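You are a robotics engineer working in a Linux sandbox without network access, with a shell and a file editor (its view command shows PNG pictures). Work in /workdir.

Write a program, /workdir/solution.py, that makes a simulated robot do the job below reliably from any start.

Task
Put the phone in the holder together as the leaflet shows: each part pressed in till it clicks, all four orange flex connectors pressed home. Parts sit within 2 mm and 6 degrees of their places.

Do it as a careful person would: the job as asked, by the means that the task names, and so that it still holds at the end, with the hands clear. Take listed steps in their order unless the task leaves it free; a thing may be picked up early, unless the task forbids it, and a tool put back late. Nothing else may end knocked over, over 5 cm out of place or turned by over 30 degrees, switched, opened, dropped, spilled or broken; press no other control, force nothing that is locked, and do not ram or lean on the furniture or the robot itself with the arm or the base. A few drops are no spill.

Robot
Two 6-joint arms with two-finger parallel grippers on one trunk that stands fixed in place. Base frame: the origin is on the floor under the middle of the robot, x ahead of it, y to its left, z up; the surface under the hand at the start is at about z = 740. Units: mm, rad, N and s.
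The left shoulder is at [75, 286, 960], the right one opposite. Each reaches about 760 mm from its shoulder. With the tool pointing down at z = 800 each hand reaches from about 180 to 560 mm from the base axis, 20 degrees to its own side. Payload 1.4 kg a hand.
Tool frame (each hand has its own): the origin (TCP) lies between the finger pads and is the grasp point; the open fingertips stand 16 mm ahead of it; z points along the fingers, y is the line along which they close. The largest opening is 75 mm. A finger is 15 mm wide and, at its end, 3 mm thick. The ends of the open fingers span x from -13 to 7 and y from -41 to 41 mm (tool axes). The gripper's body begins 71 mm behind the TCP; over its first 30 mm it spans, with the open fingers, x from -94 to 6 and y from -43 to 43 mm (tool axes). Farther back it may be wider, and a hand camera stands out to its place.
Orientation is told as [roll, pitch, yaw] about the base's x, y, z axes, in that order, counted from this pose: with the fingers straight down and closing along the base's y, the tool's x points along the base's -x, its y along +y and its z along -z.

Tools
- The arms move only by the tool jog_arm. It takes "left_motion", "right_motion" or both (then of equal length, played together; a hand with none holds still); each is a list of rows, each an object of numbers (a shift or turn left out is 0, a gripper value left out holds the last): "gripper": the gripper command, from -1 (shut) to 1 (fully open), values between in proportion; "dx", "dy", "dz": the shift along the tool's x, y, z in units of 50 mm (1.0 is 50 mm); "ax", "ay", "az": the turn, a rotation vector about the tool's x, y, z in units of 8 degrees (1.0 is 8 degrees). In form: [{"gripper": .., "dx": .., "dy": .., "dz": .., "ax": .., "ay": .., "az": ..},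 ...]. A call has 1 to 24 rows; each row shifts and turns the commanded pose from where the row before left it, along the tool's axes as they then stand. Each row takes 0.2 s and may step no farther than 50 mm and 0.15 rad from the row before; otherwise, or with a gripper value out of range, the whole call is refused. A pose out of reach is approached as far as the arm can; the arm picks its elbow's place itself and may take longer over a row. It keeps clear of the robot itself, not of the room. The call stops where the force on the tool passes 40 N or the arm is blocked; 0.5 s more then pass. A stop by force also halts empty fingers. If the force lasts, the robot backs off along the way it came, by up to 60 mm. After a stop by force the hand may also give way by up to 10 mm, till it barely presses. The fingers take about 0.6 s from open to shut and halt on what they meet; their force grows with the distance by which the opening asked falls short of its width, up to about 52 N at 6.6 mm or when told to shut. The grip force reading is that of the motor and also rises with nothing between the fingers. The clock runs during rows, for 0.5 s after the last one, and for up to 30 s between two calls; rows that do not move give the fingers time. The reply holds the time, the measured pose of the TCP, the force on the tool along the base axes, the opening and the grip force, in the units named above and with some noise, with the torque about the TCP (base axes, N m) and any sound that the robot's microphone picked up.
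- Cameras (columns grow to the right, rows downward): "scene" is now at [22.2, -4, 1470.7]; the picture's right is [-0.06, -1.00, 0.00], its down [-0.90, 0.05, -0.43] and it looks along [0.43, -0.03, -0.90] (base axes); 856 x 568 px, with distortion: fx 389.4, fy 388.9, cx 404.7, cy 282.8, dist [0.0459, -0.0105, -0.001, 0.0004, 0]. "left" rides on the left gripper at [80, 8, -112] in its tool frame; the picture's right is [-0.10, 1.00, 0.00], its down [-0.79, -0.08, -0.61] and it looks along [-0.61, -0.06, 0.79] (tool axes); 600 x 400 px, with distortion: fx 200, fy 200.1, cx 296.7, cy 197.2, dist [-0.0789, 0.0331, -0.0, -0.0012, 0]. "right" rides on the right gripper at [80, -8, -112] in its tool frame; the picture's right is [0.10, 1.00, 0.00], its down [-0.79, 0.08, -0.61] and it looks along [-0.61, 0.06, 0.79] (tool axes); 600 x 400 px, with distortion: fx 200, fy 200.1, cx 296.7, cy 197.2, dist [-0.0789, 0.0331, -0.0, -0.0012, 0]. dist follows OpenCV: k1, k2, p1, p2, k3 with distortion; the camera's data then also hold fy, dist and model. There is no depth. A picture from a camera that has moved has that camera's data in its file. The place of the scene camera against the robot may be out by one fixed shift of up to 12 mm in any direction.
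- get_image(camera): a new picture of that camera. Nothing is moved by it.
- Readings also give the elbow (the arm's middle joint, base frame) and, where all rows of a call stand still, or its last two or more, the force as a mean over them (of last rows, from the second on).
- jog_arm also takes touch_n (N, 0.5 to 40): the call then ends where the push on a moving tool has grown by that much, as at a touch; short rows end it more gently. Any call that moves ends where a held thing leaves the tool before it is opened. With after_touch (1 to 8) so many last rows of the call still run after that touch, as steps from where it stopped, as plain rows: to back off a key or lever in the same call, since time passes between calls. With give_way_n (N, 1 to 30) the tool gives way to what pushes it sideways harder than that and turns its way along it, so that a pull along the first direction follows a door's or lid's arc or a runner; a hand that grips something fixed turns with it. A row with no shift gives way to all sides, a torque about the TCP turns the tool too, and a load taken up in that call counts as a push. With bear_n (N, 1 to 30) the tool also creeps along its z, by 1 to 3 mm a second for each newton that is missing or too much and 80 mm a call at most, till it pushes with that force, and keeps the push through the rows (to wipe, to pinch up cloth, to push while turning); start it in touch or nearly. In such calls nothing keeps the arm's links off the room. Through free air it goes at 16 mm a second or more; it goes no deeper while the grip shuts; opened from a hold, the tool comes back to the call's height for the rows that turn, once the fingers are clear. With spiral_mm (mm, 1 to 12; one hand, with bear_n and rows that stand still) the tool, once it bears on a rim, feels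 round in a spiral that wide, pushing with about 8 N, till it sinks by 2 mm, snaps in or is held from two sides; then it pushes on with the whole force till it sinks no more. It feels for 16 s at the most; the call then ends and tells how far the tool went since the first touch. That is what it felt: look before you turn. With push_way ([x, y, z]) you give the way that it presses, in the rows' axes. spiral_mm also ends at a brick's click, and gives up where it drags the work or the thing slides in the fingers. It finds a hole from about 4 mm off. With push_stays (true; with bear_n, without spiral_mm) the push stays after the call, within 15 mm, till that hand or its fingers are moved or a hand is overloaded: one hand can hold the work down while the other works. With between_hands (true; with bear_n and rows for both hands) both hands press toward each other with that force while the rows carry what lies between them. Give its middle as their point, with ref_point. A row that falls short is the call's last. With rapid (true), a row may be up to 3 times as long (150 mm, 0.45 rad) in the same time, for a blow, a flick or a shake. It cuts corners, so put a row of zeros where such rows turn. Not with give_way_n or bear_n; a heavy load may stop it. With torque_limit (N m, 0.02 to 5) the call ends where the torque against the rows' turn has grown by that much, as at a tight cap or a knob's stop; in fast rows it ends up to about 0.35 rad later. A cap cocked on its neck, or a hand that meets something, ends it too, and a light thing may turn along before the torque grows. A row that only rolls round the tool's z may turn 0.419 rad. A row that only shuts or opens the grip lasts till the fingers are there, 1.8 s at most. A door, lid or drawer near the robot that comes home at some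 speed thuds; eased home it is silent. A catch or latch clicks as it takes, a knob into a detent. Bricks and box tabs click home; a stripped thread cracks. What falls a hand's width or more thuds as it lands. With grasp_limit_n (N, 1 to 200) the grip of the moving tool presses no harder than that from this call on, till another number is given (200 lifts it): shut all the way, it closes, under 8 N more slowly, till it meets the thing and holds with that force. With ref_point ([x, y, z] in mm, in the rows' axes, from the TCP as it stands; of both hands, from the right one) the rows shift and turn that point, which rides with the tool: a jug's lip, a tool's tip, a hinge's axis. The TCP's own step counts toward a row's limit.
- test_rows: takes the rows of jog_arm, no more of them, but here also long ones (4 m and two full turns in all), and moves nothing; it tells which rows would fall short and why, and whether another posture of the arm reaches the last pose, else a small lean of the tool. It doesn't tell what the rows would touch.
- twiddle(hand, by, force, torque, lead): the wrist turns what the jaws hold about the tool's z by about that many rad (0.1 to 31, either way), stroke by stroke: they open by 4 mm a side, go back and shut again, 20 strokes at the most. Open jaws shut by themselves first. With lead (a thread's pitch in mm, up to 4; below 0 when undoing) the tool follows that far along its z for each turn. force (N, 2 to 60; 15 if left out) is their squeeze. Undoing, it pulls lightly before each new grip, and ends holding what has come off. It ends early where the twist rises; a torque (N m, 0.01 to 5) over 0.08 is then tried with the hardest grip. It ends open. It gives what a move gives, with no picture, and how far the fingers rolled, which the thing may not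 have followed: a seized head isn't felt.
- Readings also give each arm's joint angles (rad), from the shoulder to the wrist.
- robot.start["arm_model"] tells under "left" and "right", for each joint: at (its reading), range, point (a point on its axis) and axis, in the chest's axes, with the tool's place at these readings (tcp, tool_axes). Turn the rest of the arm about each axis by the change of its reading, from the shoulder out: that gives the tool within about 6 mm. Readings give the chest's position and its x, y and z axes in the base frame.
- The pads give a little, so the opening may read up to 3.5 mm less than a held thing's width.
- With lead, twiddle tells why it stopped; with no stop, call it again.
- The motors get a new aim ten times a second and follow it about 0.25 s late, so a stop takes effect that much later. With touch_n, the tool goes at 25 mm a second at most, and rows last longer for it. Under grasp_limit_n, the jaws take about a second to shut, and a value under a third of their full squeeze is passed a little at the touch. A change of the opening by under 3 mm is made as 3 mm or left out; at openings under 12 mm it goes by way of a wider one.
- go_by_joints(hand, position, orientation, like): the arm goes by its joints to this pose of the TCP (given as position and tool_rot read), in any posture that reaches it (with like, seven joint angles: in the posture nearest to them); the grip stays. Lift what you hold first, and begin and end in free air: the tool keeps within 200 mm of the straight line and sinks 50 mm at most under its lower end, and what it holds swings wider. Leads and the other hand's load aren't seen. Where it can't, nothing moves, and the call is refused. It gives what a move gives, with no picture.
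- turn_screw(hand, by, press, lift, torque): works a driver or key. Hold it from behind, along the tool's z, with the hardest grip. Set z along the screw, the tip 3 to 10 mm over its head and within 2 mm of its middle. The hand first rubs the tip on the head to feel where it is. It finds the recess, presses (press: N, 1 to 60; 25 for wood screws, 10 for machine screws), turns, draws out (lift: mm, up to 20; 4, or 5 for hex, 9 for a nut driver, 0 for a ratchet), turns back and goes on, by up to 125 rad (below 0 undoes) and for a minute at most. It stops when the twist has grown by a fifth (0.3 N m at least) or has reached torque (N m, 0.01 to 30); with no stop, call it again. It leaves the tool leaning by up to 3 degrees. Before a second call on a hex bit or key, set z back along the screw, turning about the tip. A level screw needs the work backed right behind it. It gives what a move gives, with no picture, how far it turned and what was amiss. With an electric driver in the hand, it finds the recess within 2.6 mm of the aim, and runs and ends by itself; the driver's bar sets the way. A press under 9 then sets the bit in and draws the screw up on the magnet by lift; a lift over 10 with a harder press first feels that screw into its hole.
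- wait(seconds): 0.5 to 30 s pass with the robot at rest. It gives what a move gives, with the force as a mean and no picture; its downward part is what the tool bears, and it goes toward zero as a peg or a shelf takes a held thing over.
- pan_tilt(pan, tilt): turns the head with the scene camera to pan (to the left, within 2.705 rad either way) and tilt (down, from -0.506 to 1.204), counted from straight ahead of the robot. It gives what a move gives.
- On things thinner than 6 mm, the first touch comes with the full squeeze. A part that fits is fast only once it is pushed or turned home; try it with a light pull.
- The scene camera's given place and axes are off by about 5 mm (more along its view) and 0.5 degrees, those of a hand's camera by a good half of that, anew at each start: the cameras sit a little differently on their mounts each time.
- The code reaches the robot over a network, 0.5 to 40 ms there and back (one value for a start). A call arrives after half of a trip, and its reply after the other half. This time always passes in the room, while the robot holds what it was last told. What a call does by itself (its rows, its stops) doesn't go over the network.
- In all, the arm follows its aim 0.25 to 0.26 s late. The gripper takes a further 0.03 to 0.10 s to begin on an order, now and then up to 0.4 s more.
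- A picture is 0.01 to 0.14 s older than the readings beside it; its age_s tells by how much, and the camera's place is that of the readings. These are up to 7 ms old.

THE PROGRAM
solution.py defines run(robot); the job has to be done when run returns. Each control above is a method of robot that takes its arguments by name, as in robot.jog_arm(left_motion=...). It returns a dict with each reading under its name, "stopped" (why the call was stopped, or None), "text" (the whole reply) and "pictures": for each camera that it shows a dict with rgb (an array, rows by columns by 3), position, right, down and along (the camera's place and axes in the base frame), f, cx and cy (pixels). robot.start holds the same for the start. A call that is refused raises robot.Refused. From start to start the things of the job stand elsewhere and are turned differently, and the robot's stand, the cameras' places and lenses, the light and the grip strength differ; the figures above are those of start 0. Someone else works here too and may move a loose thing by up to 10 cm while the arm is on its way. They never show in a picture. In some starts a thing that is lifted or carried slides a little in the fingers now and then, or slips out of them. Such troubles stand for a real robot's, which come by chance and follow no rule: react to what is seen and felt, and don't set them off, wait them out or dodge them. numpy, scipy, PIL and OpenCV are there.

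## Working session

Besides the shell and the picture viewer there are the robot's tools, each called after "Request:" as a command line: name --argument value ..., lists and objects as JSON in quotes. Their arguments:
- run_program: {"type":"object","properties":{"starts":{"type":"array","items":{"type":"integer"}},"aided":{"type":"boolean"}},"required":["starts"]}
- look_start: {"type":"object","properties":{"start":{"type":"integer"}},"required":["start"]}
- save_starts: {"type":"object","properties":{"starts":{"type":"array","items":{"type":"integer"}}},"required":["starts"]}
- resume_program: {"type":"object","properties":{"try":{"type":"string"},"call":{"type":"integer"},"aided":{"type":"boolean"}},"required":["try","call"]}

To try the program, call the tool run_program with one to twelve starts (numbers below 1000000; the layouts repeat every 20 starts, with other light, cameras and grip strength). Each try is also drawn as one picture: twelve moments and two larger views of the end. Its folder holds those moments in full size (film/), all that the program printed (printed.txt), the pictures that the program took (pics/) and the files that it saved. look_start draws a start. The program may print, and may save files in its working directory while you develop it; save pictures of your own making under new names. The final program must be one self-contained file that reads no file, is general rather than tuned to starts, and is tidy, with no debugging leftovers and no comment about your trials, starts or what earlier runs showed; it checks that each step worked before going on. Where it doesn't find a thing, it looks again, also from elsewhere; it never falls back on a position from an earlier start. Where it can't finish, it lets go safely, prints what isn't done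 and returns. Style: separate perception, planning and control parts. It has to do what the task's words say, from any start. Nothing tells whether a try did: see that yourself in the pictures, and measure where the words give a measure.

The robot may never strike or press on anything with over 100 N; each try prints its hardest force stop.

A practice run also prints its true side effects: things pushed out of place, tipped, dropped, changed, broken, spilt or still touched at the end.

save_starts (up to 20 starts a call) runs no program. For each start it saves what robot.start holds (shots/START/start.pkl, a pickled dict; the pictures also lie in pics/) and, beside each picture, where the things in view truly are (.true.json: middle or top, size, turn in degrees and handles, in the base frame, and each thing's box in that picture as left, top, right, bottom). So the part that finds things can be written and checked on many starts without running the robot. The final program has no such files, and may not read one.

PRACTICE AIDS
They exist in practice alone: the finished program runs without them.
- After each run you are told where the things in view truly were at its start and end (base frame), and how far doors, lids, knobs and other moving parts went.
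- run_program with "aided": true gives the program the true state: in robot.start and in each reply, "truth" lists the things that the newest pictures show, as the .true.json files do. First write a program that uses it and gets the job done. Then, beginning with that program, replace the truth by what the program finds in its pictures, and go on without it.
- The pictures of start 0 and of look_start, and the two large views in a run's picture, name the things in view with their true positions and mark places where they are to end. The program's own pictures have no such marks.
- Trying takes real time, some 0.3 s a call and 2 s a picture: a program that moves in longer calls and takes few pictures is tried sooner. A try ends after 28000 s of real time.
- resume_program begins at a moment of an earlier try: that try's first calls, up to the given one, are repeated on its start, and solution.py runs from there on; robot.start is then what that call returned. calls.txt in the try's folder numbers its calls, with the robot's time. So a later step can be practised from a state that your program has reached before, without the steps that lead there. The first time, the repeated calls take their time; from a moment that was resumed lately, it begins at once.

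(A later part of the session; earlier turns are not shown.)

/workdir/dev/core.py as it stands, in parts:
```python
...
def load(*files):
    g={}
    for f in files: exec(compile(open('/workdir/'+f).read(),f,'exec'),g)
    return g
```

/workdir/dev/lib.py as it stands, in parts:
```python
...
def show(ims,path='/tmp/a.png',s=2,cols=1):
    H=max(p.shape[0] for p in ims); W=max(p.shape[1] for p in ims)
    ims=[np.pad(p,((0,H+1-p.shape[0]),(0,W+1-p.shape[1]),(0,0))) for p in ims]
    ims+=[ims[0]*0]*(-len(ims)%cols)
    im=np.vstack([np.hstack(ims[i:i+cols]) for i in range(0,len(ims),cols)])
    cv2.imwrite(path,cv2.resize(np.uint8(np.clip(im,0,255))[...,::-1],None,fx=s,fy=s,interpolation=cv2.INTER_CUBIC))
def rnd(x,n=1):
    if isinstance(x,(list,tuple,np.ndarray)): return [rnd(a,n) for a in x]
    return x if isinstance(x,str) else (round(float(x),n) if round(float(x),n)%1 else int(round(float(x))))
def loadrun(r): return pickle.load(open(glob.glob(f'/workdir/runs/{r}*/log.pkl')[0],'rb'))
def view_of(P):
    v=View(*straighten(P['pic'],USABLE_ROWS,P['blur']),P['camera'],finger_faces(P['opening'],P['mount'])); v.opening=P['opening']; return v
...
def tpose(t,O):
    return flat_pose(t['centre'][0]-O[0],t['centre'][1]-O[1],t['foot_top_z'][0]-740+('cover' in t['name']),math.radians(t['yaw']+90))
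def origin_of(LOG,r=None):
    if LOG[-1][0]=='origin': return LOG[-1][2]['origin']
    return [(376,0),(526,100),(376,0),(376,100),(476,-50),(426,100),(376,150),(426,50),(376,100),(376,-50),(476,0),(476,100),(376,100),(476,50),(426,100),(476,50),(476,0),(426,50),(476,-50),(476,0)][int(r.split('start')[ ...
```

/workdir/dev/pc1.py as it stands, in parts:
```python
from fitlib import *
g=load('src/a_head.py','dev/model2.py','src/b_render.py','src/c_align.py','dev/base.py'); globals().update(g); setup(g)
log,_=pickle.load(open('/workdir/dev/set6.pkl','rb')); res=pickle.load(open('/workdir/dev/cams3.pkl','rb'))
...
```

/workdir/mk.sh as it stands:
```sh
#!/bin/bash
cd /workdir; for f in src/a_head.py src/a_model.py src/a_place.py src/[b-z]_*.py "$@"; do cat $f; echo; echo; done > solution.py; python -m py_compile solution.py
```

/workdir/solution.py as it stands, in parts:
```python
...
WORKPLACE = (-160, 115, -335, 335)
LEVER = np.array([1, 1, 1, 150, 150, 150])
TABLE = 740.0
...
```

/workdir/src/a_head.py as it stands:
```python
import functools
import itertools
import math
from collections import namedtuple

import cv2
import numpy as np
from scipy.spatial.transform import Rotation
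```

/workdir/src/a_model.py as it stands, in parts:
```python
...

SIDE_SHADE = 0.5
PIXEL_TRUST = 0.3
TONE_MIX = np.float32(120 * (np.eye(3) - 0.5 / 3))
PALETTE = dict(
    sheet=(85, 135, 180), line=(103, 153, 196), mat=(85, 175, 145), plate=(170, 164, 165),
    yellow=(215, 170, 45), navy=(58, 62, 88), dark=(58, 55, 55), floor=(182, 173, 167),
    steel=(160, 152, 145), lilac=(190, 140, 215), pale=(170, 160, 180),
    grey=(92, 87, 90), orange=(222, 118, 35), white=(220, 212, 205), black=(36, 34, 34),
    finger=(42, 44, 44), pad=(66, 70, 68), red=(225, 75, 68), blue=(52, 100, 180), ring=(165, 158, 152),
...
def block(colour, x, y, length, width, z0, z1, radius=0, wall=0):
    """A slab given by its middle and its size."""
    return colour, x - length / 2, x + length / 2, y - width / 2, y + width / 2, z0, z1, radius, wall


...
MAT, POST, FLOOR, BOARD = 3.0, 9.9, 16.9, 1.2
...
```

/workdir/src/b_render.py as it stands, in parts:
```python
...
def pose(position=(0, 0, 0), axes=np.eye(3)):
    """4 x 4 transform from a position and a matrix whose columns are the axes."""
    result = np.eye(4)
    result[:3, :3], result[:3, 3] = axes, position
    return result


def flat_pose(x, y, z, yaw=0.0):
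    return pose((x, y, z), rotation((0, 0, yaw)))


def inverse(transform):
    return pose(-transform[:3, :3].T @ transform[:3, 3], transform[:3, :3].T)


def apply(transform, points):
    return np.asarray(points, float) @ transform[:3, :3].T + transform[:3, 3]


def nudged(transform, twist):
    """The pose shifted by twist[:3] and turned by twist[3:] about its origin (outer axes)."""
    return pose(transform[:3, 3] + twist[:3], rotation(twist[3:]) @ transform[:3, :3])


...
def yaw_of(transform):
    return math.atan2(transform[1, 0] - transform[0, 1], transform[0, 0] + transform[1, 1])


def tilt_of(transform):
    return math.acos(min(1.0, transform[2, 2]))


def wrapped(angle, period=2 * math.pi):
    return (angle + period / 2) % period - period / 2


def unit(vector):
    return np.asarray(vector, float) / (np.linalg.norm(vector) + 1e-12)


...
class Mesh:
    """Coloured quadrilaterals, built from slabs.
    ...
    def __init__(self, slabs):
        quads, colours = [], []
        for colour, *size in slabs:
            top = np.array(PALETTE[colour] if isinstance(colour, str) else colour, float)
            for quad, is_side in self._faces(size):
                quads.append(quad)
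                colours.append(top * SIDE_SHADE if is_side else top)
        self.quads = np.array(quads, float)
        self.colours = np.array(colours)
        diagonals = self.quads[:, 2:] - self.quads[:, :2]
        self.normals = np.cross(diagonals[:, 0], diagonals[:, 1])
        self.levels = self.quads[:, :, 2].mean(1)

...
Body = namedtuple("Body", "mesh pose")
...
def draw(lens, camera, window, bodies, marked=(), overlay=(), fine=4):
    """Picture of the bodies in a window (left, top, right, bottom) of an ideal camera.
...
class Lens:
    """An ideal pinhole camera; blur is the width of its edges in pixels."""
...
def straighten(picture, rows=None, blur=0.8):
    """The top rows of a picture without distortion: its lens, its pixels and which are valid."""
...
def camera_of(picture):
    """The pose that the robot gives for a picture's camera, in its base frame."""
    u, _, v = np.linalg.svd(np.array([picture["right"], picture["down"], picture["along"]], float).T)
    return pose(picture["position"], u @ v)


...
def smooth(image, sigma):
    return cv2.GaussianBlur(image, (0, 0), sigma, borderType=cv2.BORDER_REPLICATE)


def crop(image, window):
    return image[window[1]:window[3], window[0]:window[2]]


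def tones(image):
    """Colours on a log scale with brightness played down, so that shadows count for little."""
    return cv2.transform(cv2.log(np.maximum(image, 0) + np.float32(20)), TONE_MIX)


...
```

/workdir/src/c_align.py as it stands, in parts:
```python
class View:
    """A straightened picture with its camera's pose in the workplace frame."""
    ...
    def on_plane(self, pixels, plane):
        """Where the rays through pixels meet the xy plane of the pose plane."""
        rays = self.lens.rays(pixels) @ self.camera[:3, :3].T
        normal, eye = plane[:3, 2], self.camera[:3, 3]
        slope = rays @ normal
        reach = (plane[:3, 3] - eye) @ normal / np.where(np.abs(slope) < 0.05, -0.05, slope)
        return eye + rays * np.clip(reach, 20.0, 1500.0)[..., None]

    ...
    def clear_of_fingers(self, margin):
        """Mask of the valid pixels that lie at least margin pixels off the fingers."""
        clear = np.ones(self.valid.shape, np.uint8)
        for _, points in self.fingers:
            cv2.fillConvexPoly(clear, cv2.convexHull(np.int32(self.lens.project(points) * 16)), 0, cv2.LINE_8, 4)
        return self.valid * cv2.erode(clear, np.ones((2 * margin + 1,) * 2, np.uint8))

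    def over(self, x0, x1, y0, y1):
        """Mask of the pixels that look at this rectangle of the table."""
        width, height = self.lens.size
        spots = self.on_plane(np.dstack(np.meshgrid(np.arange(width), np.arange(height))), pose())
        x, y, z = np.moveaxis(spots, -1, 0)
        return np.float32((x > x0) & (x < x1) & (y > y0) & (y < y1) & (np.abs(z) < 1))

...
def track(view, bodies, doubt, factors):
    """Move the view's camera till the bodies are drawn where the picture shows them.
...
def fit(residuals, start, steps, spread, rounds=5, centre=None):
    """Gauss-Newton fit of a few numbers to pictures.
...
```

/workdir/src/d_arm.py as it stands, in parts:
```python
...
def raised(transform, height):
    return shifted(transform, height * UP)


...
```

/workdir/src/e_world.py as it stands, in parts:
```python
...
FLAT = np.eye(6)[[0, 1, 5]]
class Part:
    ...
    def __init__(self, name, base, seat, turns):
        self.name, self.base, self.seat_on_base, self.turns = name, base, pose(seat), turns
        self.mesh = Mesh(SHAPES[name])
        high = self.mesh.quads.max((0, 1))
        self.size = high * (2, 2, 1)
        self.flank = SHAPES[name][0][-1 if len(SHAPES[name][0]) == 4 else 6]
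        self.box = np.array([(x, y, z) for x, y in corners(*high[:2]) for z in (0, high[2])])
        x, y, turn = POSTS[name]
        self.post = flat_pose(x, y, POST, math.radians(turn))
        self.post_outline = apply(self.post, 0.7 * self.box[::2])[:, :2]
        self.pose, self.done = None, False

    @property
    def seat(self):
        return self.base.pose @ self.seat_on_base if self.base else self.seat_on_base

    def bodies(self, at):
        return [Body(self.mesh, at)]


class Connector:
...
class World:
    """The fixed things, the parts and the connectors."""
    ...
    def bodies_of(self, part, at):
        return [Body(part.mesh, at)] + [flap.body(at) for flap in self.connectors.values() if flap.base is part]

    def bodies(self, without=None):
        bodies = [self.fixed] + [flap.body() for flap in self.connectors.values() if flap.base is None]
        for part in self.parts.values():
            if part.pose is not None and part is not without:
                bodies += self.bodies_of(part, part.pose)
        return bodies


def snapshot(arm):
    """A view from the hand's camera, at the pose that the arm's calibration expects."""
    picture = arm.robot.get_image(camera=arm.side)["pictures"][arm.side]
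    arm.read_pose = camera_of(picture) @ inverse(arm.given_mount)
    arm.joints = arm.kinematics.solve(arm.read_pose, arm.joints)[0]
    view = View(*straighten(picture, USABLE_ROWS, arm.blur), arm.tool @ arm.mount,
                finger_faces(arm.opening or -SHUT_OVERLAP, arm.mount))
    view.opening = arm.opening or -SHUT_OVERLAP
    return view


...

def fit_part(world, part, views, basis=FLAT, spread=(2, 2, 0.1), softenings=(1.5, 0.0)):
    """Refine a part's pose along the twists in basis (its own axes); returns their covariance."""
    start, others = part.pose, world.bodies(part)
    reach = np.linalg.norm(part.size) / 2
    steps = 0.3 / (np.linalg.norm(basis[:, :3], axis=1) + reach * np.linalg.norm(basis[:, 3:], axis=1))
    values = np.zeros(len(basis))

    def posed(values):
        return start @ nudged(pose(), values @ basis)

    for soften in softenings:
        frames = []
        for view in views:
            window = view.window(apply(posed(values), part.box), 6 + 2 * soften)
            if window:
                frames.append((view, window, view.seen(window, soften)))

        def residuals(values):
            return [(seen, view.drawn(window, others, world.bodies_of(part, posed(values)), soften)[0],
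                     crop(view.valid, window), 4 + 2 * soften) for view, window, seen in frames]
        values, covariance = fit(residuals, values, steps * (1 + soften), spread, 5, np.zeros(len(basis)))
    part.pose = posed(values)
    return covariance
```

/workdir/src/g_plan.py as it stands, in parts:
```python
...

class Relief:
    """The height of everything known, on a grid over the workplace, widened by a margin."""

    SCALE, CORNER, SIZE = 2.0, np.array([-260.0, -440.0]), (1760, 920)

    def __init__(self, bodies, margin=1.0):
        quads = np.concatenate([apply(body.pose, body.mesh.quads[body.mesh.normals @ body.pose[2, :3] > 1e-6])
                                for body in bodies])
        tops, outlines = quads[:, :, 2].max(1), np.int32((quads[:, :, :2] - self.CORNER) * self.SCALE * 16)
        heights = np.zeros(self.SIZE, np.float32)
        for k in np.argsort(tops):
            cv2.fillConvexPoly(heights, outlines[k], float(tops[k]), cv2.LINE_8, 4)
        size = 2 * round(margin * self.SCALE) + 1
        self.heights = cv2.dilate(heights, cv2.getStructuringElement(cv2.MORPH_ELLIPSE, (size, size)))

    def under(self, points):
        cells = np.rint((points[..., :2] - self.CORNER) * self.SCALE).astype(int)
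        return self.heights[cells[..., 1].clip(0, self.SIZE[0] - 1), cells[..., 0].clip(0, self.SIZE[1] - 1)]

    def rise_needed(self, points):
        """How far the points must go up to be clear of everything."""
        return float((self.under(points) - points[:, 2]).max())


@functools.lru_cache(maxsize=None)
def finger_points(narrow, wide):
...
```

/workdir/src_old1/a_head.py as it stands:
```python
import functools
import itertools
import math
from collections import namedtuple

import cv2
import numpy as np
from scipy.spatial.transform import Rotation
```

View /tmp/a.png

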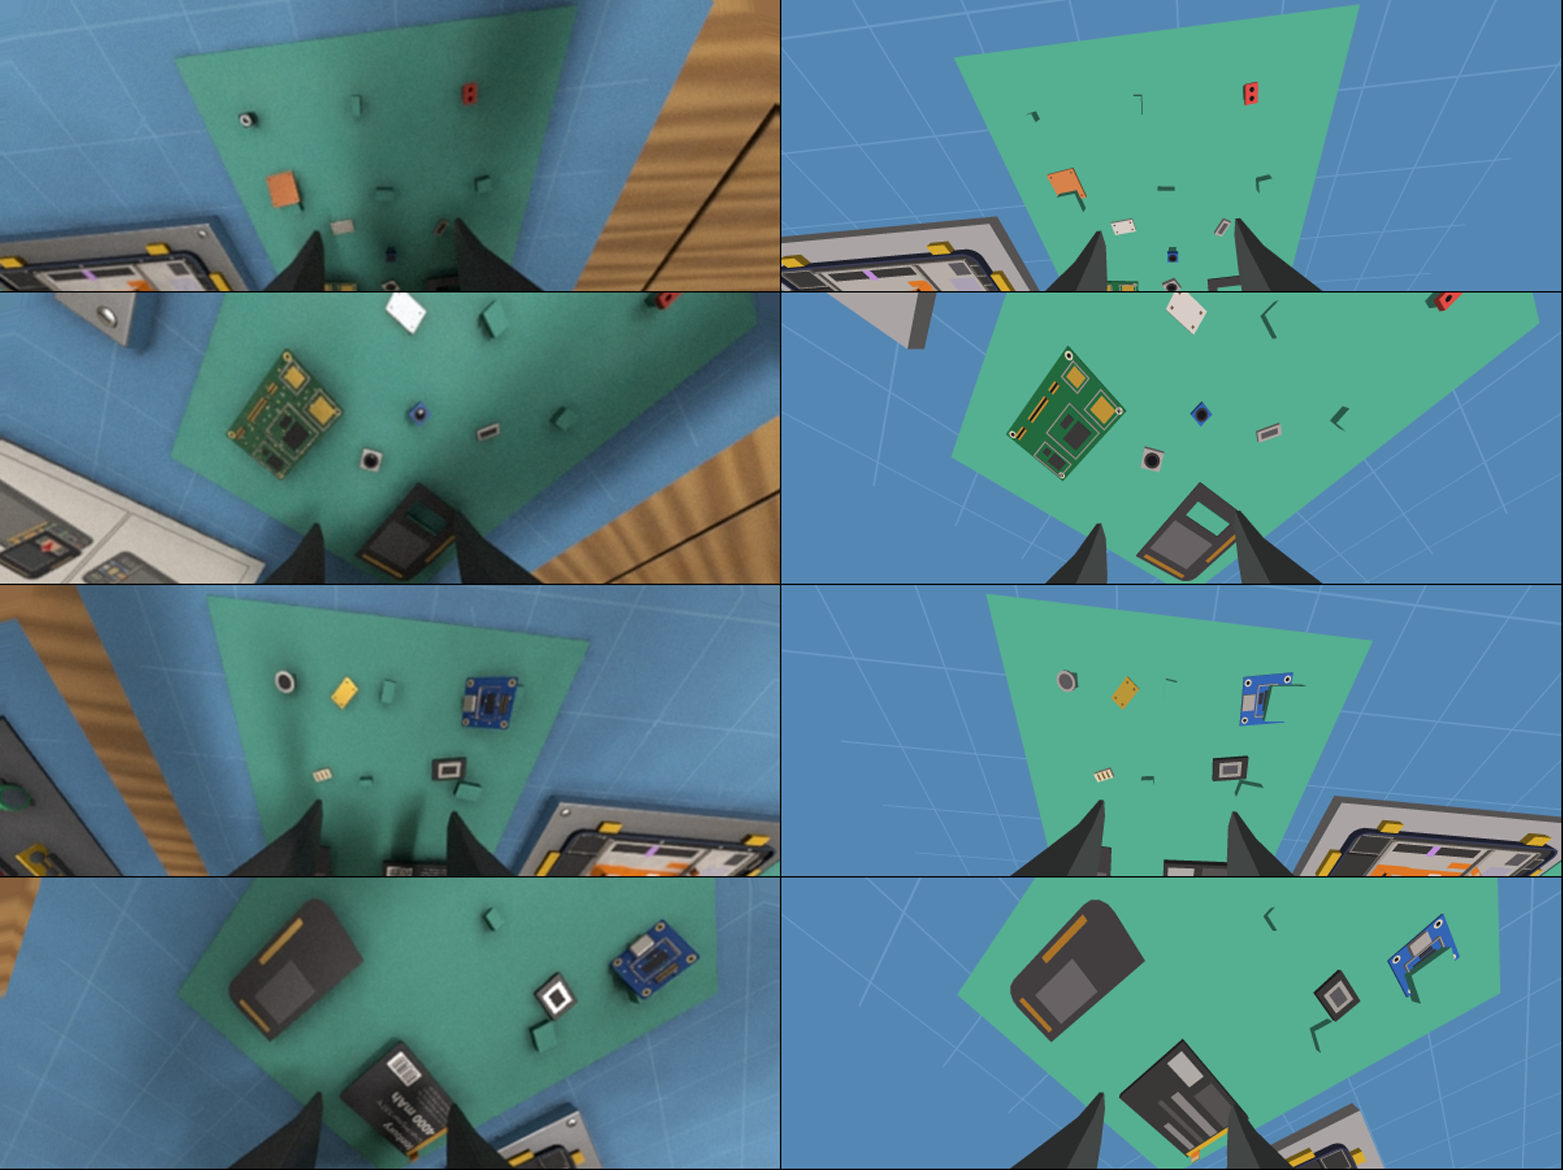

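```bash
cd /workdir && sed -i 's/^from scipy.spatial.transform import Rotation/from scipy import fft, optimize\nfrom scipy.spatial.transform import Rotation/' src/a_head.py && cat > src/f_find.py <<'E'
# ---------------------------------------------------------------------------
# Perception: finding the workplace and the parts
# ---------------------------------------------------------------------------

Sighting = namedtuple("Sighting", "gain part view point yaw")


def from_above(bodies, marked, half, scale, yaw=0.0):
    """Top view of bodies turned by yaw: x along its rows and y along its columns, scale mm a pixel."""
    lens = Lens(5000 / scale, half[::-1], (2 * half[1] + 1, 2 * half[0] + 1), 0)
    camera = flat_pose(0, 0, 5000, -yaw) @ pose(axes=np.array([[0, 1, 0], [1, 0, 0], [0, 0, -1.0]]))
    return draw(lens, camera, (0, 0, *lens.size), bodies, marked)


def flattened(view, layers, region, scale, height):
    """Layers of a view as they lie on a level plane, and the points of that plane."""
    x0, x1, y0, y1 = region
    points = np.dstack(np.meshgrid(np.arange(x0, x1, scale), np.arange(y0, y1, scale), [height], indexing="ij"))
    pixels = np.float32(view.pixels(points))
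    sigma = 0.4 * scale * view.lens.f / (view.camera[2, 3] - height)
    return [cv2.remap(smooth(layer, sigma), pixels, None, cv2.INTER_LINEAR) for layer in layers], points


def find_workplace(world, picture):
    """The workplace frame in the robot's base frame, from a scene picture; None if it is not seen."""
    view, scale = View(*straighten(picture), camera_of(picture)), 4.0
    (image,), points = flattened(view, [view.image], (-50, 1000, -800, 800), scale, TABLE + MAT)

    def match(yaw):
        template = tones(from_above([world.fixed], [], (40, 86), scale, yaw)[..., :3])
        _, score, _, (column, row) = cv2.minMaxLoc(cv2.matchTemplate(tones(image), template, cv2.TM_CCOEFF_NORMED))
        return score, yaw, points[row + 40, column + 86]

    rough = max(map(match, np.radians(np.arange(-40, 41, 4))), key=lambda found: found[0])[1]
    score, yaw, point = max(map(match, rough + np.radians(np.arange(-2, 2.1, 0.5))), key=lambda found: found[0])
    find_workplace.score = score
    return flat_pose(*point[:2], TABLE, yaw) if score > 0.4 else None


def evened(view, bodies):
    """A view with light and colour cast taken out, its drawing, and the mask of its usable pixels."""
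    usable = view.clear_of_fingers(2) * view.over(*WORKPLACE)
    drawing = smooth(draw(view.lens, view.camera, view.whole, bodies, overlay=view.fingers)[..., :3], view.lens.blur)
    ratio = np.log((np.maximum(smooth(view.image, 0.8), 0) + 4) / (drawing + 4))
    hue = ratio - ratio.mean(2, keepdims=True)
    hue -= np.median(hue[usable > 0], 0) if usable.any() else 0
    plain = cv2.erode(usable * np.exp(-(hue ** 2).sum(2) / 0.03), np.ones((3, 3), np.uint8))[..., None]
    sums = sum(share * smooth(np.dstack([ratio * plain, plain]), span) for span, share in ((7, 1), (25, 0.1)))
    light = np.exp(sums[..., :3] / (sums[..., 3:] + 1e-9))
    return tones(view.image / light), tones(drawing), usable


def mismatch(seen, drawn, shade=1.0):
    """Squared difference of two pictures; with shade below 1 it counts less where seen is darker."""
    difference = seen - drawn
    darker = np.minimum(difference.mean(2), 0)
    return (difference ** 2).sum(2) - 3 * (1 - shade) * darker ** 2


def sightings(view, bodies, parts, most=4):
    """For each of these parts, the places in a view that it would explain best."""
    seen, drawn, usable = evened(view, bodies)
    rows, columns = np.nonzero(usable[::4, ::4])
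    if not len(rows):
        return []
    spots = view.on_plane(4 * np.c_[columns, rows], pose())
    spots = spots[np.linalg.norm(spots - view.camera[:3, 3], axis=1) < 330]
    region = (spots[:, 0].min(), spots[:, 0].max(), spots[:, 1].min(), spots[:, 1].max())
    found = []
    for part in parts:
        radius = np.linalg.norm(part.size[:2]) / 2
        scale = max(0.9, radius / 13)
        (image, background, weight), points = flattened(view, [seen, drawn, usable], region, scale, 9.0)
        image, background = image - 540, background - 540
        layers = np.dstack([2 * image, mismatch(image, background, SHADE) - (image ** 2).sum(2), -np.ones_like(weight)])
        half, shape = math.ceil(radius / scale) + 1, [fft.next_fast_len(n + 30, True) for n in weight.shape]
        spectra = fft.rfft2(np.moveaxis(layers, 2, 0) * weight * scale ** 2, shape)
        period = 2 * math.pi / part.turns
        yaws = np.linspace(0, period, math.ceil(period / min(0.4, 2 * scale / radius)), endpoint=False)
        gains = []
        for yaw in yaws:
            top = from_above([Body(UNDERLAY, pose())], [Body(part.mesh, pose())], (half, half), scale, yaw)
            top = smooth(top, 0.4 + 0.9 * view.lens.blur / scale)[::-1, ::-1]
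            template, cover = tones(top[..., :3]) - 540, top[..., 3] / 255
            kernels = np.dstack([template, np.ones_like(cover), (template ** 2).sum(2)])
            product = (spectra * fft.rfft2(np.moveaxis(kernels, 2, 0) * cover, shape)).sum(0)
            gains.append(fft.irfft2(product, shape)[half:half + weight.shape[0], half:half + weight.shape[1]])
        best, turns = np.max(gains, 0), np.argmax(gains, 0)
        for _ in range(most):
            _, gain, _, (column, row) = cv2.minMaxLoc(best)
            if gain > 0:
                found.append(Sighting(gain, part, view, points[row, column], yaws[turns[row, column]]))
            cv2.circle(best, (column, row), half, 0, -1)
    return found


SHADE = 0.3
UNDERLAY = Mesh([block("mat", 0, 0, 200, 200, -1, -1)])
E
cat > dev/p1.py <<'E'
from lib import *
W=World()
if sys.argv[1]=='scene':
  L=[(376,0),(526,100),(376,0),(376,100),(476,-50),(426,100),(376,150),(426,50),(376,100),(376,-50),(476,0),(476,100),(376,100),(476,50),(426,100),(476,50),(476,0),(426,50),(476,-50),(476,0)]
  for k in range(20):
    S=pickle.load(open(f'/workdir/shots/{k}/start.pkl','rb')); t=time.time()
    F=find_workplace(W,S['pictures']['scene'])
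    print(k,rnd(find_workplace.score,2),None if F is None else (rnd(F[:2,3]-L[k]),rnd(57.3*yaw_of(F))),rnd(time.time()-t),end=' | ')
else:
  for r in sys.argv[1:]:
    LOG,PICS=loadrun(r); O=origin_of(LOG); T={n:t for n,t in PICS[-1]['truth'].items() if n in W.parts}
    for i,P in enumerate(PICS):
      if P.get('tag')!='survey': continue
      T.update({n:t for n,t in P['truth'].items() if n in W.parts})
      v=view_of(P); t=time.time(); S=sightings(v,W.bodies(),list(W.parts.values())); t=time.time()-t
      G={}
      for s in S:
        # which true part lies on this ray
        px=v.pixels(s.point); d={n:np.linalg.norm(v.pixels(np.r_[np.array(q['centre'][:2])-O,q['foot_top_z'][1]-740])-px) for n,q in T.items()}
        n=min(d,key=d.get); n=n if d[n]<max(4,W.parts[n].size[:2].min()/3) else None
        G.setdefault(n,[]).append((s.gain/1000,s.part.name[:5]))
      print(r,i,rnd(t),' '.join(f"[{str(n)[:5]}:"+','.join(f"{'*' if b==str(n)[:5] else b}{a:.0f}" for a,b in sorted(g)[::-1][:3])+']' for n,g in G.items()))
E
cd dev && python p1.py scene; echo; python p1.py 015_start44 015_start67
```

```text
0 0.5 ([10, 0], 0.5) 0.4 | 1 0.61 ([0, -4], 0) 0.4 | 2 0.46 ([14, 4], 0) 0.4 | 3 0.4 ([6, -4], -1) 0.3 | 4 0.5 ([26, -6], 0.5) 0.4 | 5 0.53 ([12, 12], 0.5) 0.4 | 6 0.44 ([2, -2], 0.5) 0.4 | 7 0.45 ([20, -10], 0.5) 0.4 | 8 0.46 ([-2, 24], 0.5) 0.4 | 9 0.49 ([26, -2], 0.5) 0.4 | 10 0.51 ([6, 4], 0.5) 0.3 | 11 0.44 ([14, 0], 0) 0.4 | 12 0.44 ([2, 8], 0.5) 0.4 | 13 0.31 None 0.4 | 14 0.42 ([8, 0], 0.5) 0.4 | 15 0.46 ([14, -2], 0) 0.4 | 16 0.32 None 0.4 | 17 0.39 None 0.4 | 18 0.49 ([10, 6], -0.5) 0.4 | 19 0.36 None 0.4 | 
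015_start44 10 1.1 [light:*825,vibra572,main 529] [coppe:*3569,louds1804,brass1463] [None:brass996,brass771,tin s676] [tin s:*444] [wide-:*42] [logic:pouch257,camer174,speak130] [camer:*30]
015_start44 11 1.2 [None:louds1071,louds1027,brass883] [logic:*3052] [camer:*7807,pouch3537,speak3517] [tin s:*507] [main :*360,wide-94] [wide-:*20]
015_start44 20 1.1 [brass:*1131,tin s773,earph601] [speak:*277,pouch194,main 55] [None:tin s1016,earph411,earph382] [vibra:*172,selfi79] [louds:*630,earpi176,vibra172] [pouch:tin s622,*162,louds145] [earph:*279,tin s239] [port :*974,wide-81,wide-77]
015_start44 21 1.3 [None:louds1203,brass1177,louds935] [pouch:*9021,camer5781,speak4531] [speak:*4840,logic982] [louds:tin s382]
015_start67 10 1.1 [light:*700,vibra497,earpi452] [None:louds358,louds241,earpi145] [tin s:*655,earph312,earpi194] [earpi:*151,earph114] [coppe:louds12,*8] [main :*379,wide-82] [wide-:*51] [logic:speak162,port 0]
015_start67 11 0.9 [None:brass1410,brass1097,brass1036] [coppe:*3534,tin s1426,louds1386] [logic:*3235,speak51] [camer:*4883,speak1172,logic480]
015_start67 20 1.1 [brass:*1267,earph575,light456] [None:earph353,tin s279,earph259] [speak:camer249,*157,pouch143] [louds:*545,earpi183,vibra180] [earph:*223,tin s178] [pouch:tin s47,speak12] [port :*469,wide-91,main 54] [vibra:*171]
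015_start67 21 0.9 [None:logic1889,louds1150,brass1125] [speak:*5913,logic1946] [brass:tin s359] [louds:tin s230] [pouch:*9383,camer6117,speak4405]
```

```bash
cd /workdir/dev && cat > p2.py <<'E'
from lib import *
W=World(); ims=[]
def untone(t): return np.exp(t@np.linalg.inv(TONE_MIX).T)-20
for r in sys.argv[1:]:
    LOG,PICS=loadrun(r); O=origin_of(LOG)
    for i,P in enumerate(PICS):
      if P.get('tag')!='survey': continue
      v=view_of(P); s,d,u=evened(v,W.bodies()); m=mismatch(s,d,SHADE)*u
      a=np.uint8(np.clip(untone(s),0,255)*(0.4+0.6*u[...,None])); b=np.uint8(np.dstack([np.sqrt(m)*2]*3).clip(0,255))
      for q in sightings(v,W.bodies(),list(W.parts.values()),2):
          if q.gain>3e5: cv2.circle(b,tuple(np.int32(v.pixels(q.point)).tolist()),2,(255,0,0),-1)
      ims+=[a,b]
show(ims,s=1.3,cols=2)
E
python p2.py 015_start44; python - <<'E'
from lib import *
W=World()
from PIL import Image
for r in sorted(glob.glob('/workdir/runs/01[345]_*')):
    f=sorted(glob.glob(r+'/pics/*scene.png'))[1]; j=json.load(open(f[:-3]+'json')); j['rgb']=np.array(Image.open(f).convert('RGB'))
    F=find_workplace(W,j); print(r[-12:],rnd(find_workplace.score,2),rnd(F[:2,3]),rnd(57.3*yaw_of(F)),end=' | ')
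E
```

```text
s/013_start0 0.68 [386, 0] 0.5 | s/013_start5 0.57 [438, 112] 0 | s/014_start0 0.68 [386, 0] 0.5 | s/014_start3 0.56 [382, 96] -1 | s/015_start0 0.68 [386, 0] 0.5 | 015_start131 0.59 [494, 100] 0.5 | 015_start195 0.69 [478, 44] 0 | 015_start219 0.66 [490, -4] 0.5 | /015_start41 0.56 [530, 96] 0 | /015_start44 0.67 [490, -48] 0.5 | /015_start67 0.67 [434, 52] 0.5 | /015_start88 0.55 [382, 96] 0 | 
```

View /tmp/a.png

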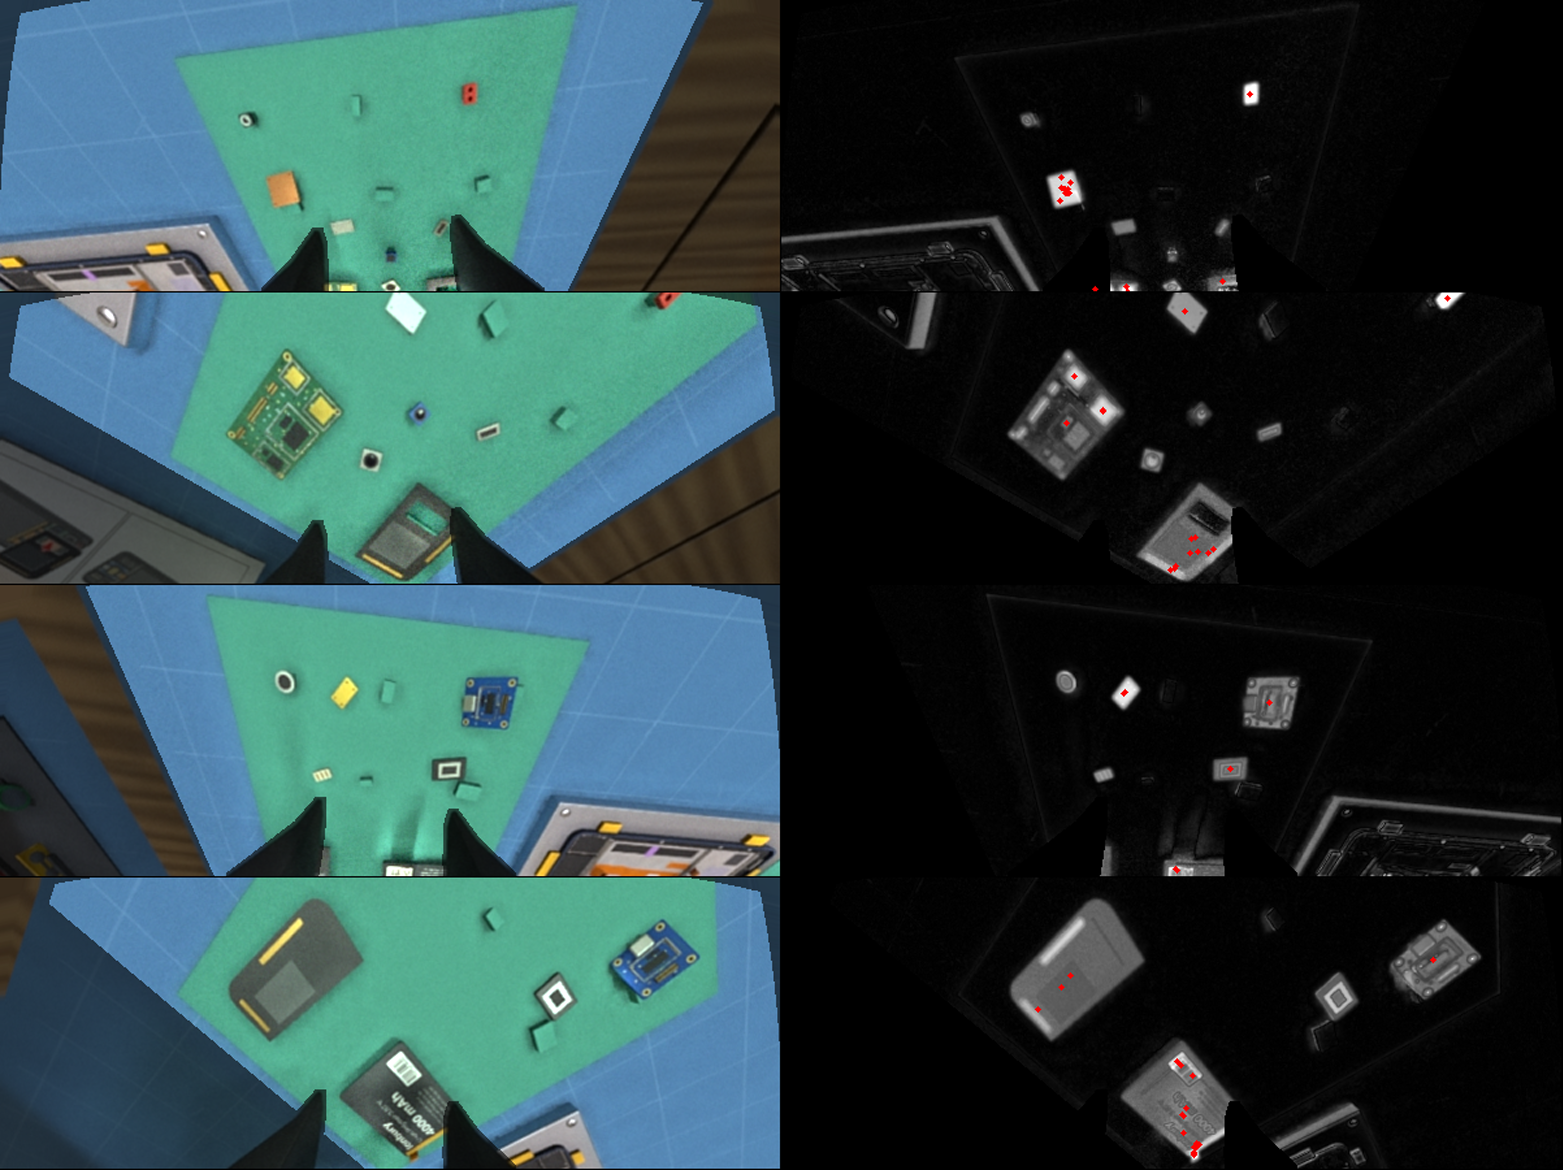

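```bash
cd /workdir && python - <<'E'
p='src/g_plan.py'; s=open(p).read()
rel=s[s.index("class Relief:"):s.index("@functools.lru_cache")]
s=s.replace(rel,''); open(p,'w').write(s)
p='src/e_world.py'; s=open(p).read()
s=s.replace("def snapshot(arm):",rel+"def snapshot(arm):")
s=s.replace('''        self.pose, self.done = None, False

    @property
    def seat''','''        grid = np.array(list(itertools.product(np.linspace(-1, 1, 21), repeat=2)))
        grid = grid[np.linalg.norm(grid, axis=1) < (1.01 if turns > 4 else 2)]
        self.underside = np.c_[grid * high[:2], np.zeros(len(grid))]
        self.pose, self.views, self.done = None, [], False

    @property
    def seat''')
s=s.replace('''
    def bodies(self, at):
        return [Body(self.mesh, at)]
''','')
open(p,'w').write(s)
p='src/b_render.py'; s=open(p).read()
s=s.replace("colours.append(top * SIDE_SHADE if is_side else top)","colours.append(top * SIDE_SHADE.get(colour, 0.5) if is_side else top)")
s=s.replace("top = np.array(PALETTE[colour] if isinstance(colour, str) else colour, float)","top = np.array(PALETTE[colour], float)")
open(p,'w').write(s)
p='src/a_model.py'; s=open(p).read()
s=s.replace("SIDE_SHADE = 0.5","SIDE_SHADE = dict(plate=0.8, mat=0.6)      # sides are darker than tops, by half unless listed")
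open(p,'w').write(s)
p='src/f_find.py'; s=open(p).read()
s=s.replace("    seen, drawn, usable = evened(view, bodies)\n    rows","    seen, usable = view.even, view.usable\n    drawn = view.drawn(view.whole, bodies)[0]\n    rows")
s=s.replace('''def evened(view, bodies):
    """A view with light and colour cast taken out, its drawing, and the mask of its usable pixels."""''','''def even_out(view, bodies):
    """Give the view a copy of its picture without shade and colour cast, and its usable pixels."""''')
s=s.replace("    return tones(view.image / light), tones(drawing), usable","    view.even, view.usable = tones(view.image / light), usable")
s=s.replace('''SHADE = 0.3
''','''def evidence(world, part, at, views):
    """How much a part at this pose explains in the views: the gain, and its share of all there is."""
    others, before, after = world.bodies(part), 0.0, 0.0
    for view in views:
        window = view.window(apply(at, part.box), 4)
        if window:
            seen, usable = crop(view.even, window), crop(view.usable, window)
            drawn, cover = view.drawn(window, others, world.bodies_of(part, at))
            near = usable * (smooth(cover, 1.5) > 0.05)
            glint = ((seen - drawn).mean(2) * cover * usable).sum() / ((cover ** 2 * usable).sum() + 1)
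            drawn += (np.clip(glint, -30, 40) * cover)[..., None]
            before += (near * mismatch(seen, view.drawn(window, others)[0], SHADE)).sum()
            after += (near * mismatch(seen, drawn, 1 - (1 - SHADE) * (1 - cover))).sum()
    return before - after, (before - after) / (before + 20000)


def resting(relief, part, at):
    """The pose in which a part comes to rest when it is let down, level, at this place and turn."""
    level = flat_pose(*at[:2, 3], 0, yaw_of(at))
    points = apply(level, part.underside)
    heights = relief.under(points)
    if np.ptp(heights) < 0.1:
        return raised(level, heights.max())
    arms = np.c_[np.ones(len(points)), points[:, :2] - level[:2, 3]]
    height, along, across = optimize.linprog([1, 0, 0], -arms, -heights, bounds=[(0, None), (-1, 1), (-1, 1)]).x
    return nudged(level, np.r_[0, 0, height, unit((across, -along, 0)) * math.atan(math.hypot(along, across))])


def ways_to_lie(relief, part, eye, point, yaw):
    """The poses, level or leaning, in which a part may lie whose top is seen at point from eye."""
    def seen_at(height):
        spot = eye + (point - eye) * (height + part.flank - eye[2]) / (point[2] - eye[2])
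        return flat_pose(*spot[:2], height, yaw)

    ways = {}
    for height in np.arange(0.0, 27.0):
        rest = resting(relief, part, seen_at(height))
        leaning = tilt_of(rest) > LEANING
        miss = abs(rest[2, 3] - height)
        if miss < 2.5:
            key = "leaning" if leaning else round(rest[2, 3] / 2.5)
            ways[key] = min(ways.get(key, (9,)), (miss, height, rest if leaning else seen_at(rest[2, 3])))
    for height in (MAT, POST):
        if (np.abs(relief.under(apply(seen_at(height), part.underside)) - height) < 0.1).mean() > 0.4:
            ways.setdefault(round(height / 2.5), (0, height, seen_at(height)))
    return [way[2] for way in ways.values()]


def refined(world, part, at, views):
    """A pose of a part fitted to the views: in its plane if it lies level, else in all ways."""
    if tilt_of(at) < LEANING:
        return fit_part(world, part, at, views, FLAT, (2, 2, 0.2))
    return fit_part(world, part, at, views, np.eye(6), (2, 2, 1.5, 0.12, 0.12, 0.2))


def settle(world, part, relief, views, eye, point, yaw):
    """The pose that explains the views best for a part seen at point, and its share of evidence."""
    best = (0.0, 0.0, None)
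    for way in ways_to_lie(relief, part, eye, point, yaw):
        at = refined(world, part, way, views)
        gain, share = evidence(world, part, at, views)
        gain *= (0.98 if tilt_of(at) > LEANING else 1) * (0.95 if abs(resting(relief, part, at)[2, 3] - at[2, 3]) > 2 else 1)
        if DEBUG: print('      ', part.name[:6], np.round(way[:3, 3]), round(57 * tilt_of(way)), np.round(at[:3, 3], 1), round(57 * tilt_of(at)), round(gain / 1000), round(share, 2))
        best = max(best, (gain, share, at), key=lambda choice: choice[0])
    return best[2], best[1]


def find_parts(world, views):
    """Look in the views for all parts whose place is not known; the clearest are taken first."""
    for limit in (40, 0, 0):
        missing = [part for part in world.parts.values() if part.pose is None and part.size[:2].sum() > limit]
        if not missing:
            continue
        bodies, found = world.bodies(), []
        relief = Relief(bodies, margin=0)
        for sighting in sorted((s for view in views for s in sightings(view, bodies, missing)),
                               key=lambda s: -s.gain):
            _, part, view, point, yaw = sighting
            taken = any((np.abs(apply(inverse(other.pose), view.on_plane(view.pixels(point), other.pose)))[:2]
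                         < other.size[:2] / 2 + 2).all() for other in found)
            if part.pose is None and not taken:
                at, share = settle(world, part, relief, views, view.camera[:3, 3], point, yaw)
                if share > CONVINCING:
                    part.pose, part.views = at, list(views)
                    part.share = share
                    found.append(part)


DEBUG = False
CONVINCING = 0.5
LEANING = 0.06
SHADE = 0.3
''')
s=s.replace("most=4","most=2")
open(p,'w').write(s)
p='src/e_world.py'; s=open(p).read()
s=s.replace('''def fit_part(world, part, views, basis=FLAT, spread=(2, 2, 0.1), softenings=(1.5, 0.0)):
    """Refine a part's pose along the twists in basis (its own axes); returns their covariance."""
    start, others = part.pose, world.bodies(part)''','''def fit_part(world, part, start, views, basis=FLAT, spread=(2, 2, 0.1), softenings=(1.5, 0.0)):
    """A part's pose fitted to views, from start on, along the twists in basis (its own axes)."""
    others = world.bodies(part)''')
s=s.replace('''        values, covariance = fit(residuals, values, steps * (1 + soften), spread, 5, np.zeros(len(basis)))
    part.pose = posed(values)
    return covariance''','''        values = fit(residuals, values, steps * (1 + soften), spread, 5, np.zeros(len(basis)))[0]
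    return posed(values)''')
open(p,'w').write(s)
E
cat > dev/p3.py <<'E'
from lib import *
import lib
lib.DEBUG=len(sys.argv)==2
for r in sys.argv[1:]:
    LOG,PICS=loadrun(r); O=origin_of(LOG); W=World(); T={}
    for P in PICS[:23]: T.update({n:t for n,t in P['truth'].items() if n in W.parts})
    S=[P for P in PICS if P.get('tag')=='survey']; t0=time.time()
    for pair in (S[:2],S[2:]):
        V=[view_of(P) for P in pair]
        for v in V: track(v,W.bodies(),np.diag((1/LEVER)**2),(1,)); even_out(v,W.bodies())
        find_parts(W,V)
    out=[]
    for n,p in W.parts.items():
        if p.pose is None: out.append(f'{n[:5]}:NONE'); continue
        if n not in T: out.append(f'{n[:5]}:?{p.share:.2f}'); continue
        t=T[n]; c=apply(p.pose,(0,0,p.size[2]/2)); e=c-np.r_[O,740]*(-1)*(-1)*0-(np.array(t['centre'])-np.r_[O,740])
        ey=57.3*wrapped(yaw_of(p.pose)-math.radians(t['yaw']+90),2*math.pi/p.turns)*(p.turns<5); et=57.3*tilt_of(p.pose)-t['tilt']
        bad=np.abs(e).max()>1.3 or abs(ey)>3 or abs(et)>2 or t['tilt']>2
        out.append(f'{n[:5]}:{p.share:.2f}'+(f" e{rnd(e)} y{ey:.0f} t{57.3*tilt_of(p.pose):.0f}/{t['tilt']}" if bad else ''))
    print(r,rnd(time.time()-t0),' '.join(out),flush=True)
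E
cd dev; (python p3.py 015_start44 015_start67 015_start88 > /tmp/o1 2>&1 &  python p3.py 015_start131 015_start195 015_start219 >/tmp/o2 2>&1; wait; cat /tmp/o1 /tmp/o2)
```

```text
015_start44 40.2 light:0.89 selfi:NONE earpi:0.77 logic:0.71 tin s:0.90 coppe:0.95 e[0.2, -0.1, 0.1] y-1 t29/30 wide-:NONE main :0.82 port :0.75 e[0.2, 0, 0.3] y-1 t30/31 brass:0.95 vibra:0.54 e[148.3, 70.6, 4.4] y0 t0/0 earph:0.92 louds:0.72 pouch:0.77 speak:0.85 camer:0.82
015_start67 36.3 light:0.90 selfi:NONE earpi:0.53 e[175.7, -10.5, 8.8] y-81 t0/0 logic:0.72 tin s:0.95 coppe:0.96 wide-:NONE main :0.87 port :0.54 e[0.2, -0.9, 1.1] y-0 t25/25 brass:0.68 vibra:0.65 earph:0.85 louds:0.68 pouch:0.74 speak:0.85 camer:0.82
015_start88 34.8 light:0.94 selfi:0.53 e[41.2, 102.1, -7.3] y-5 t0/0 earpi:0.81 e[35.3, -493.3, -0.5] y-72 t0/0 logic:0.75 tin s:0.92 coppe:0.97 wide-:NONE main :NONE port :0.62 brass:0.96 vibra:0.73 earph:0.61 e[-83.4, 418.9, 0] y6 t0/0 louds:0.60 e[-0.1, -0.3, -0.2] y-2 t41/40 pouch:0.82 speak:0.87 camer:0.81
015_start131 34.5 light:0.93 selfi:NONE earpi:NONE logic:0.73 tin s:0.97 coppe:0.88 wide-:NONE main :0.84 port :0.67 brass:0.96 vibra:0.58 e[53.6, 568.2, -7.5] y-0 t0/0 earph:0.91 louds:0.72 pouch:0.80 speak:0.88 camer:0.80
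015_start195 34.8 light:0.90 selfi:NONE earpi:0.78 logic:0.76 tin s:0.90 coppe:0.95 wide-:0.57 main :0.80 port :0.60 brass:0.95 vibra:0.67 earph:0.91 louds:0.72 pouch:0.76 speak:0.83 e[-0.2, 0.6, 0.1] y0 t6/6 camer:0.82
015_start219 32.8 light:0.95 selfi:NONE earpi:0.53 e[48.6, 30.3, 8.8] y73 t0/0 logic:0.77 tin s:0.68 e[62.4, -222.2, 21.1] y25 t42/0 coppe:0.76 e[-0.7, 1.1, 2.1] y-1 t22/23 wide-:NONE main :0.82 port :0.56 brass:0.86 vibra:0.51 e[167.6, 470, 1.8] y0 t0/0 earph:0.73 e[-46.6, 530.1, 0] y-24 t0/0 louds:0.78 pouch:0.82 speak:0.86 camer:0.80
```

```bash
cd /workdir/dev && cat > p4.py <<'E'
from lib import *
def untone(t): return np.exp(t@np.linalg.inv(TONE_MIX).T)-20
rows={n:[] for n in sys.argv[1].split(',')}
for r in ('015_start44','015_start67','015_start88','015_start131','015_start195','015_start219'):
    LOG,PICS=loadrun(r); O=origin_of(LOG); W=World(); T={}
    for P in PICS[:23]: T.update({n:t for n,t in P['truth'].items() if n in W.parts})
    for n,t in T.items(): W.parts[n].pose=tpose(t,O)
    for key in rows:
      p=[q for n,q in W.parts.items() if n.startswith(key)][0]; n=p.name
      if p.pose is None: p.pose=p.post
      S=[P for P in PICS if P.get('tag') in ('survey',n) and np.linalg.norm((P['camera'][:3,3]-p.pose[:3,3])[:2])<150]
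      S=sorted(S,key=lambda P:np.linalg.norm(P['camera'][:3,3]-p.pose[:3,3]))
      k=0
      for P in S:
        v=view_of(P); c=np.int32(v.pixels(p.pose[:3,3])); h=13
        if not(h<c[0]<600-h and h<c[1]<224-h) or k>=1+(r[-1] in '47'): continue
        k+=1; even_out(v,W.bodies(p)); at=fit_part(W,p,p.pose,[v],FLAT,(2,2,0.3)); win=(c[0]-h,c[1]-h,c[0]+h,c[1]+h)
        a=np.vstack([untone(crop(v.even,win)),untone(v.drawn(win,W.bodies(p),W.bodies_of(p,at))[0])])
        a=cv2.resize(a,None,fx=6,fy=6,interpolation=cv2.INTER_CUBIC); g,s=evidence(W,p,at,[v]); cv2.putText(a,f'{g/1000:.0f} {s:.2f}',(2,14),0,0.5,(255,255,255)); rows[key].append(a)
m=max(map(len,rows.values()))
show([a for r in rows.values() for a in r+[r[0]*0]*(m-len(r))],s=1,cols=m)
E
python p4.py selfie,wide,main,earpi
```

```text
(no output)
```

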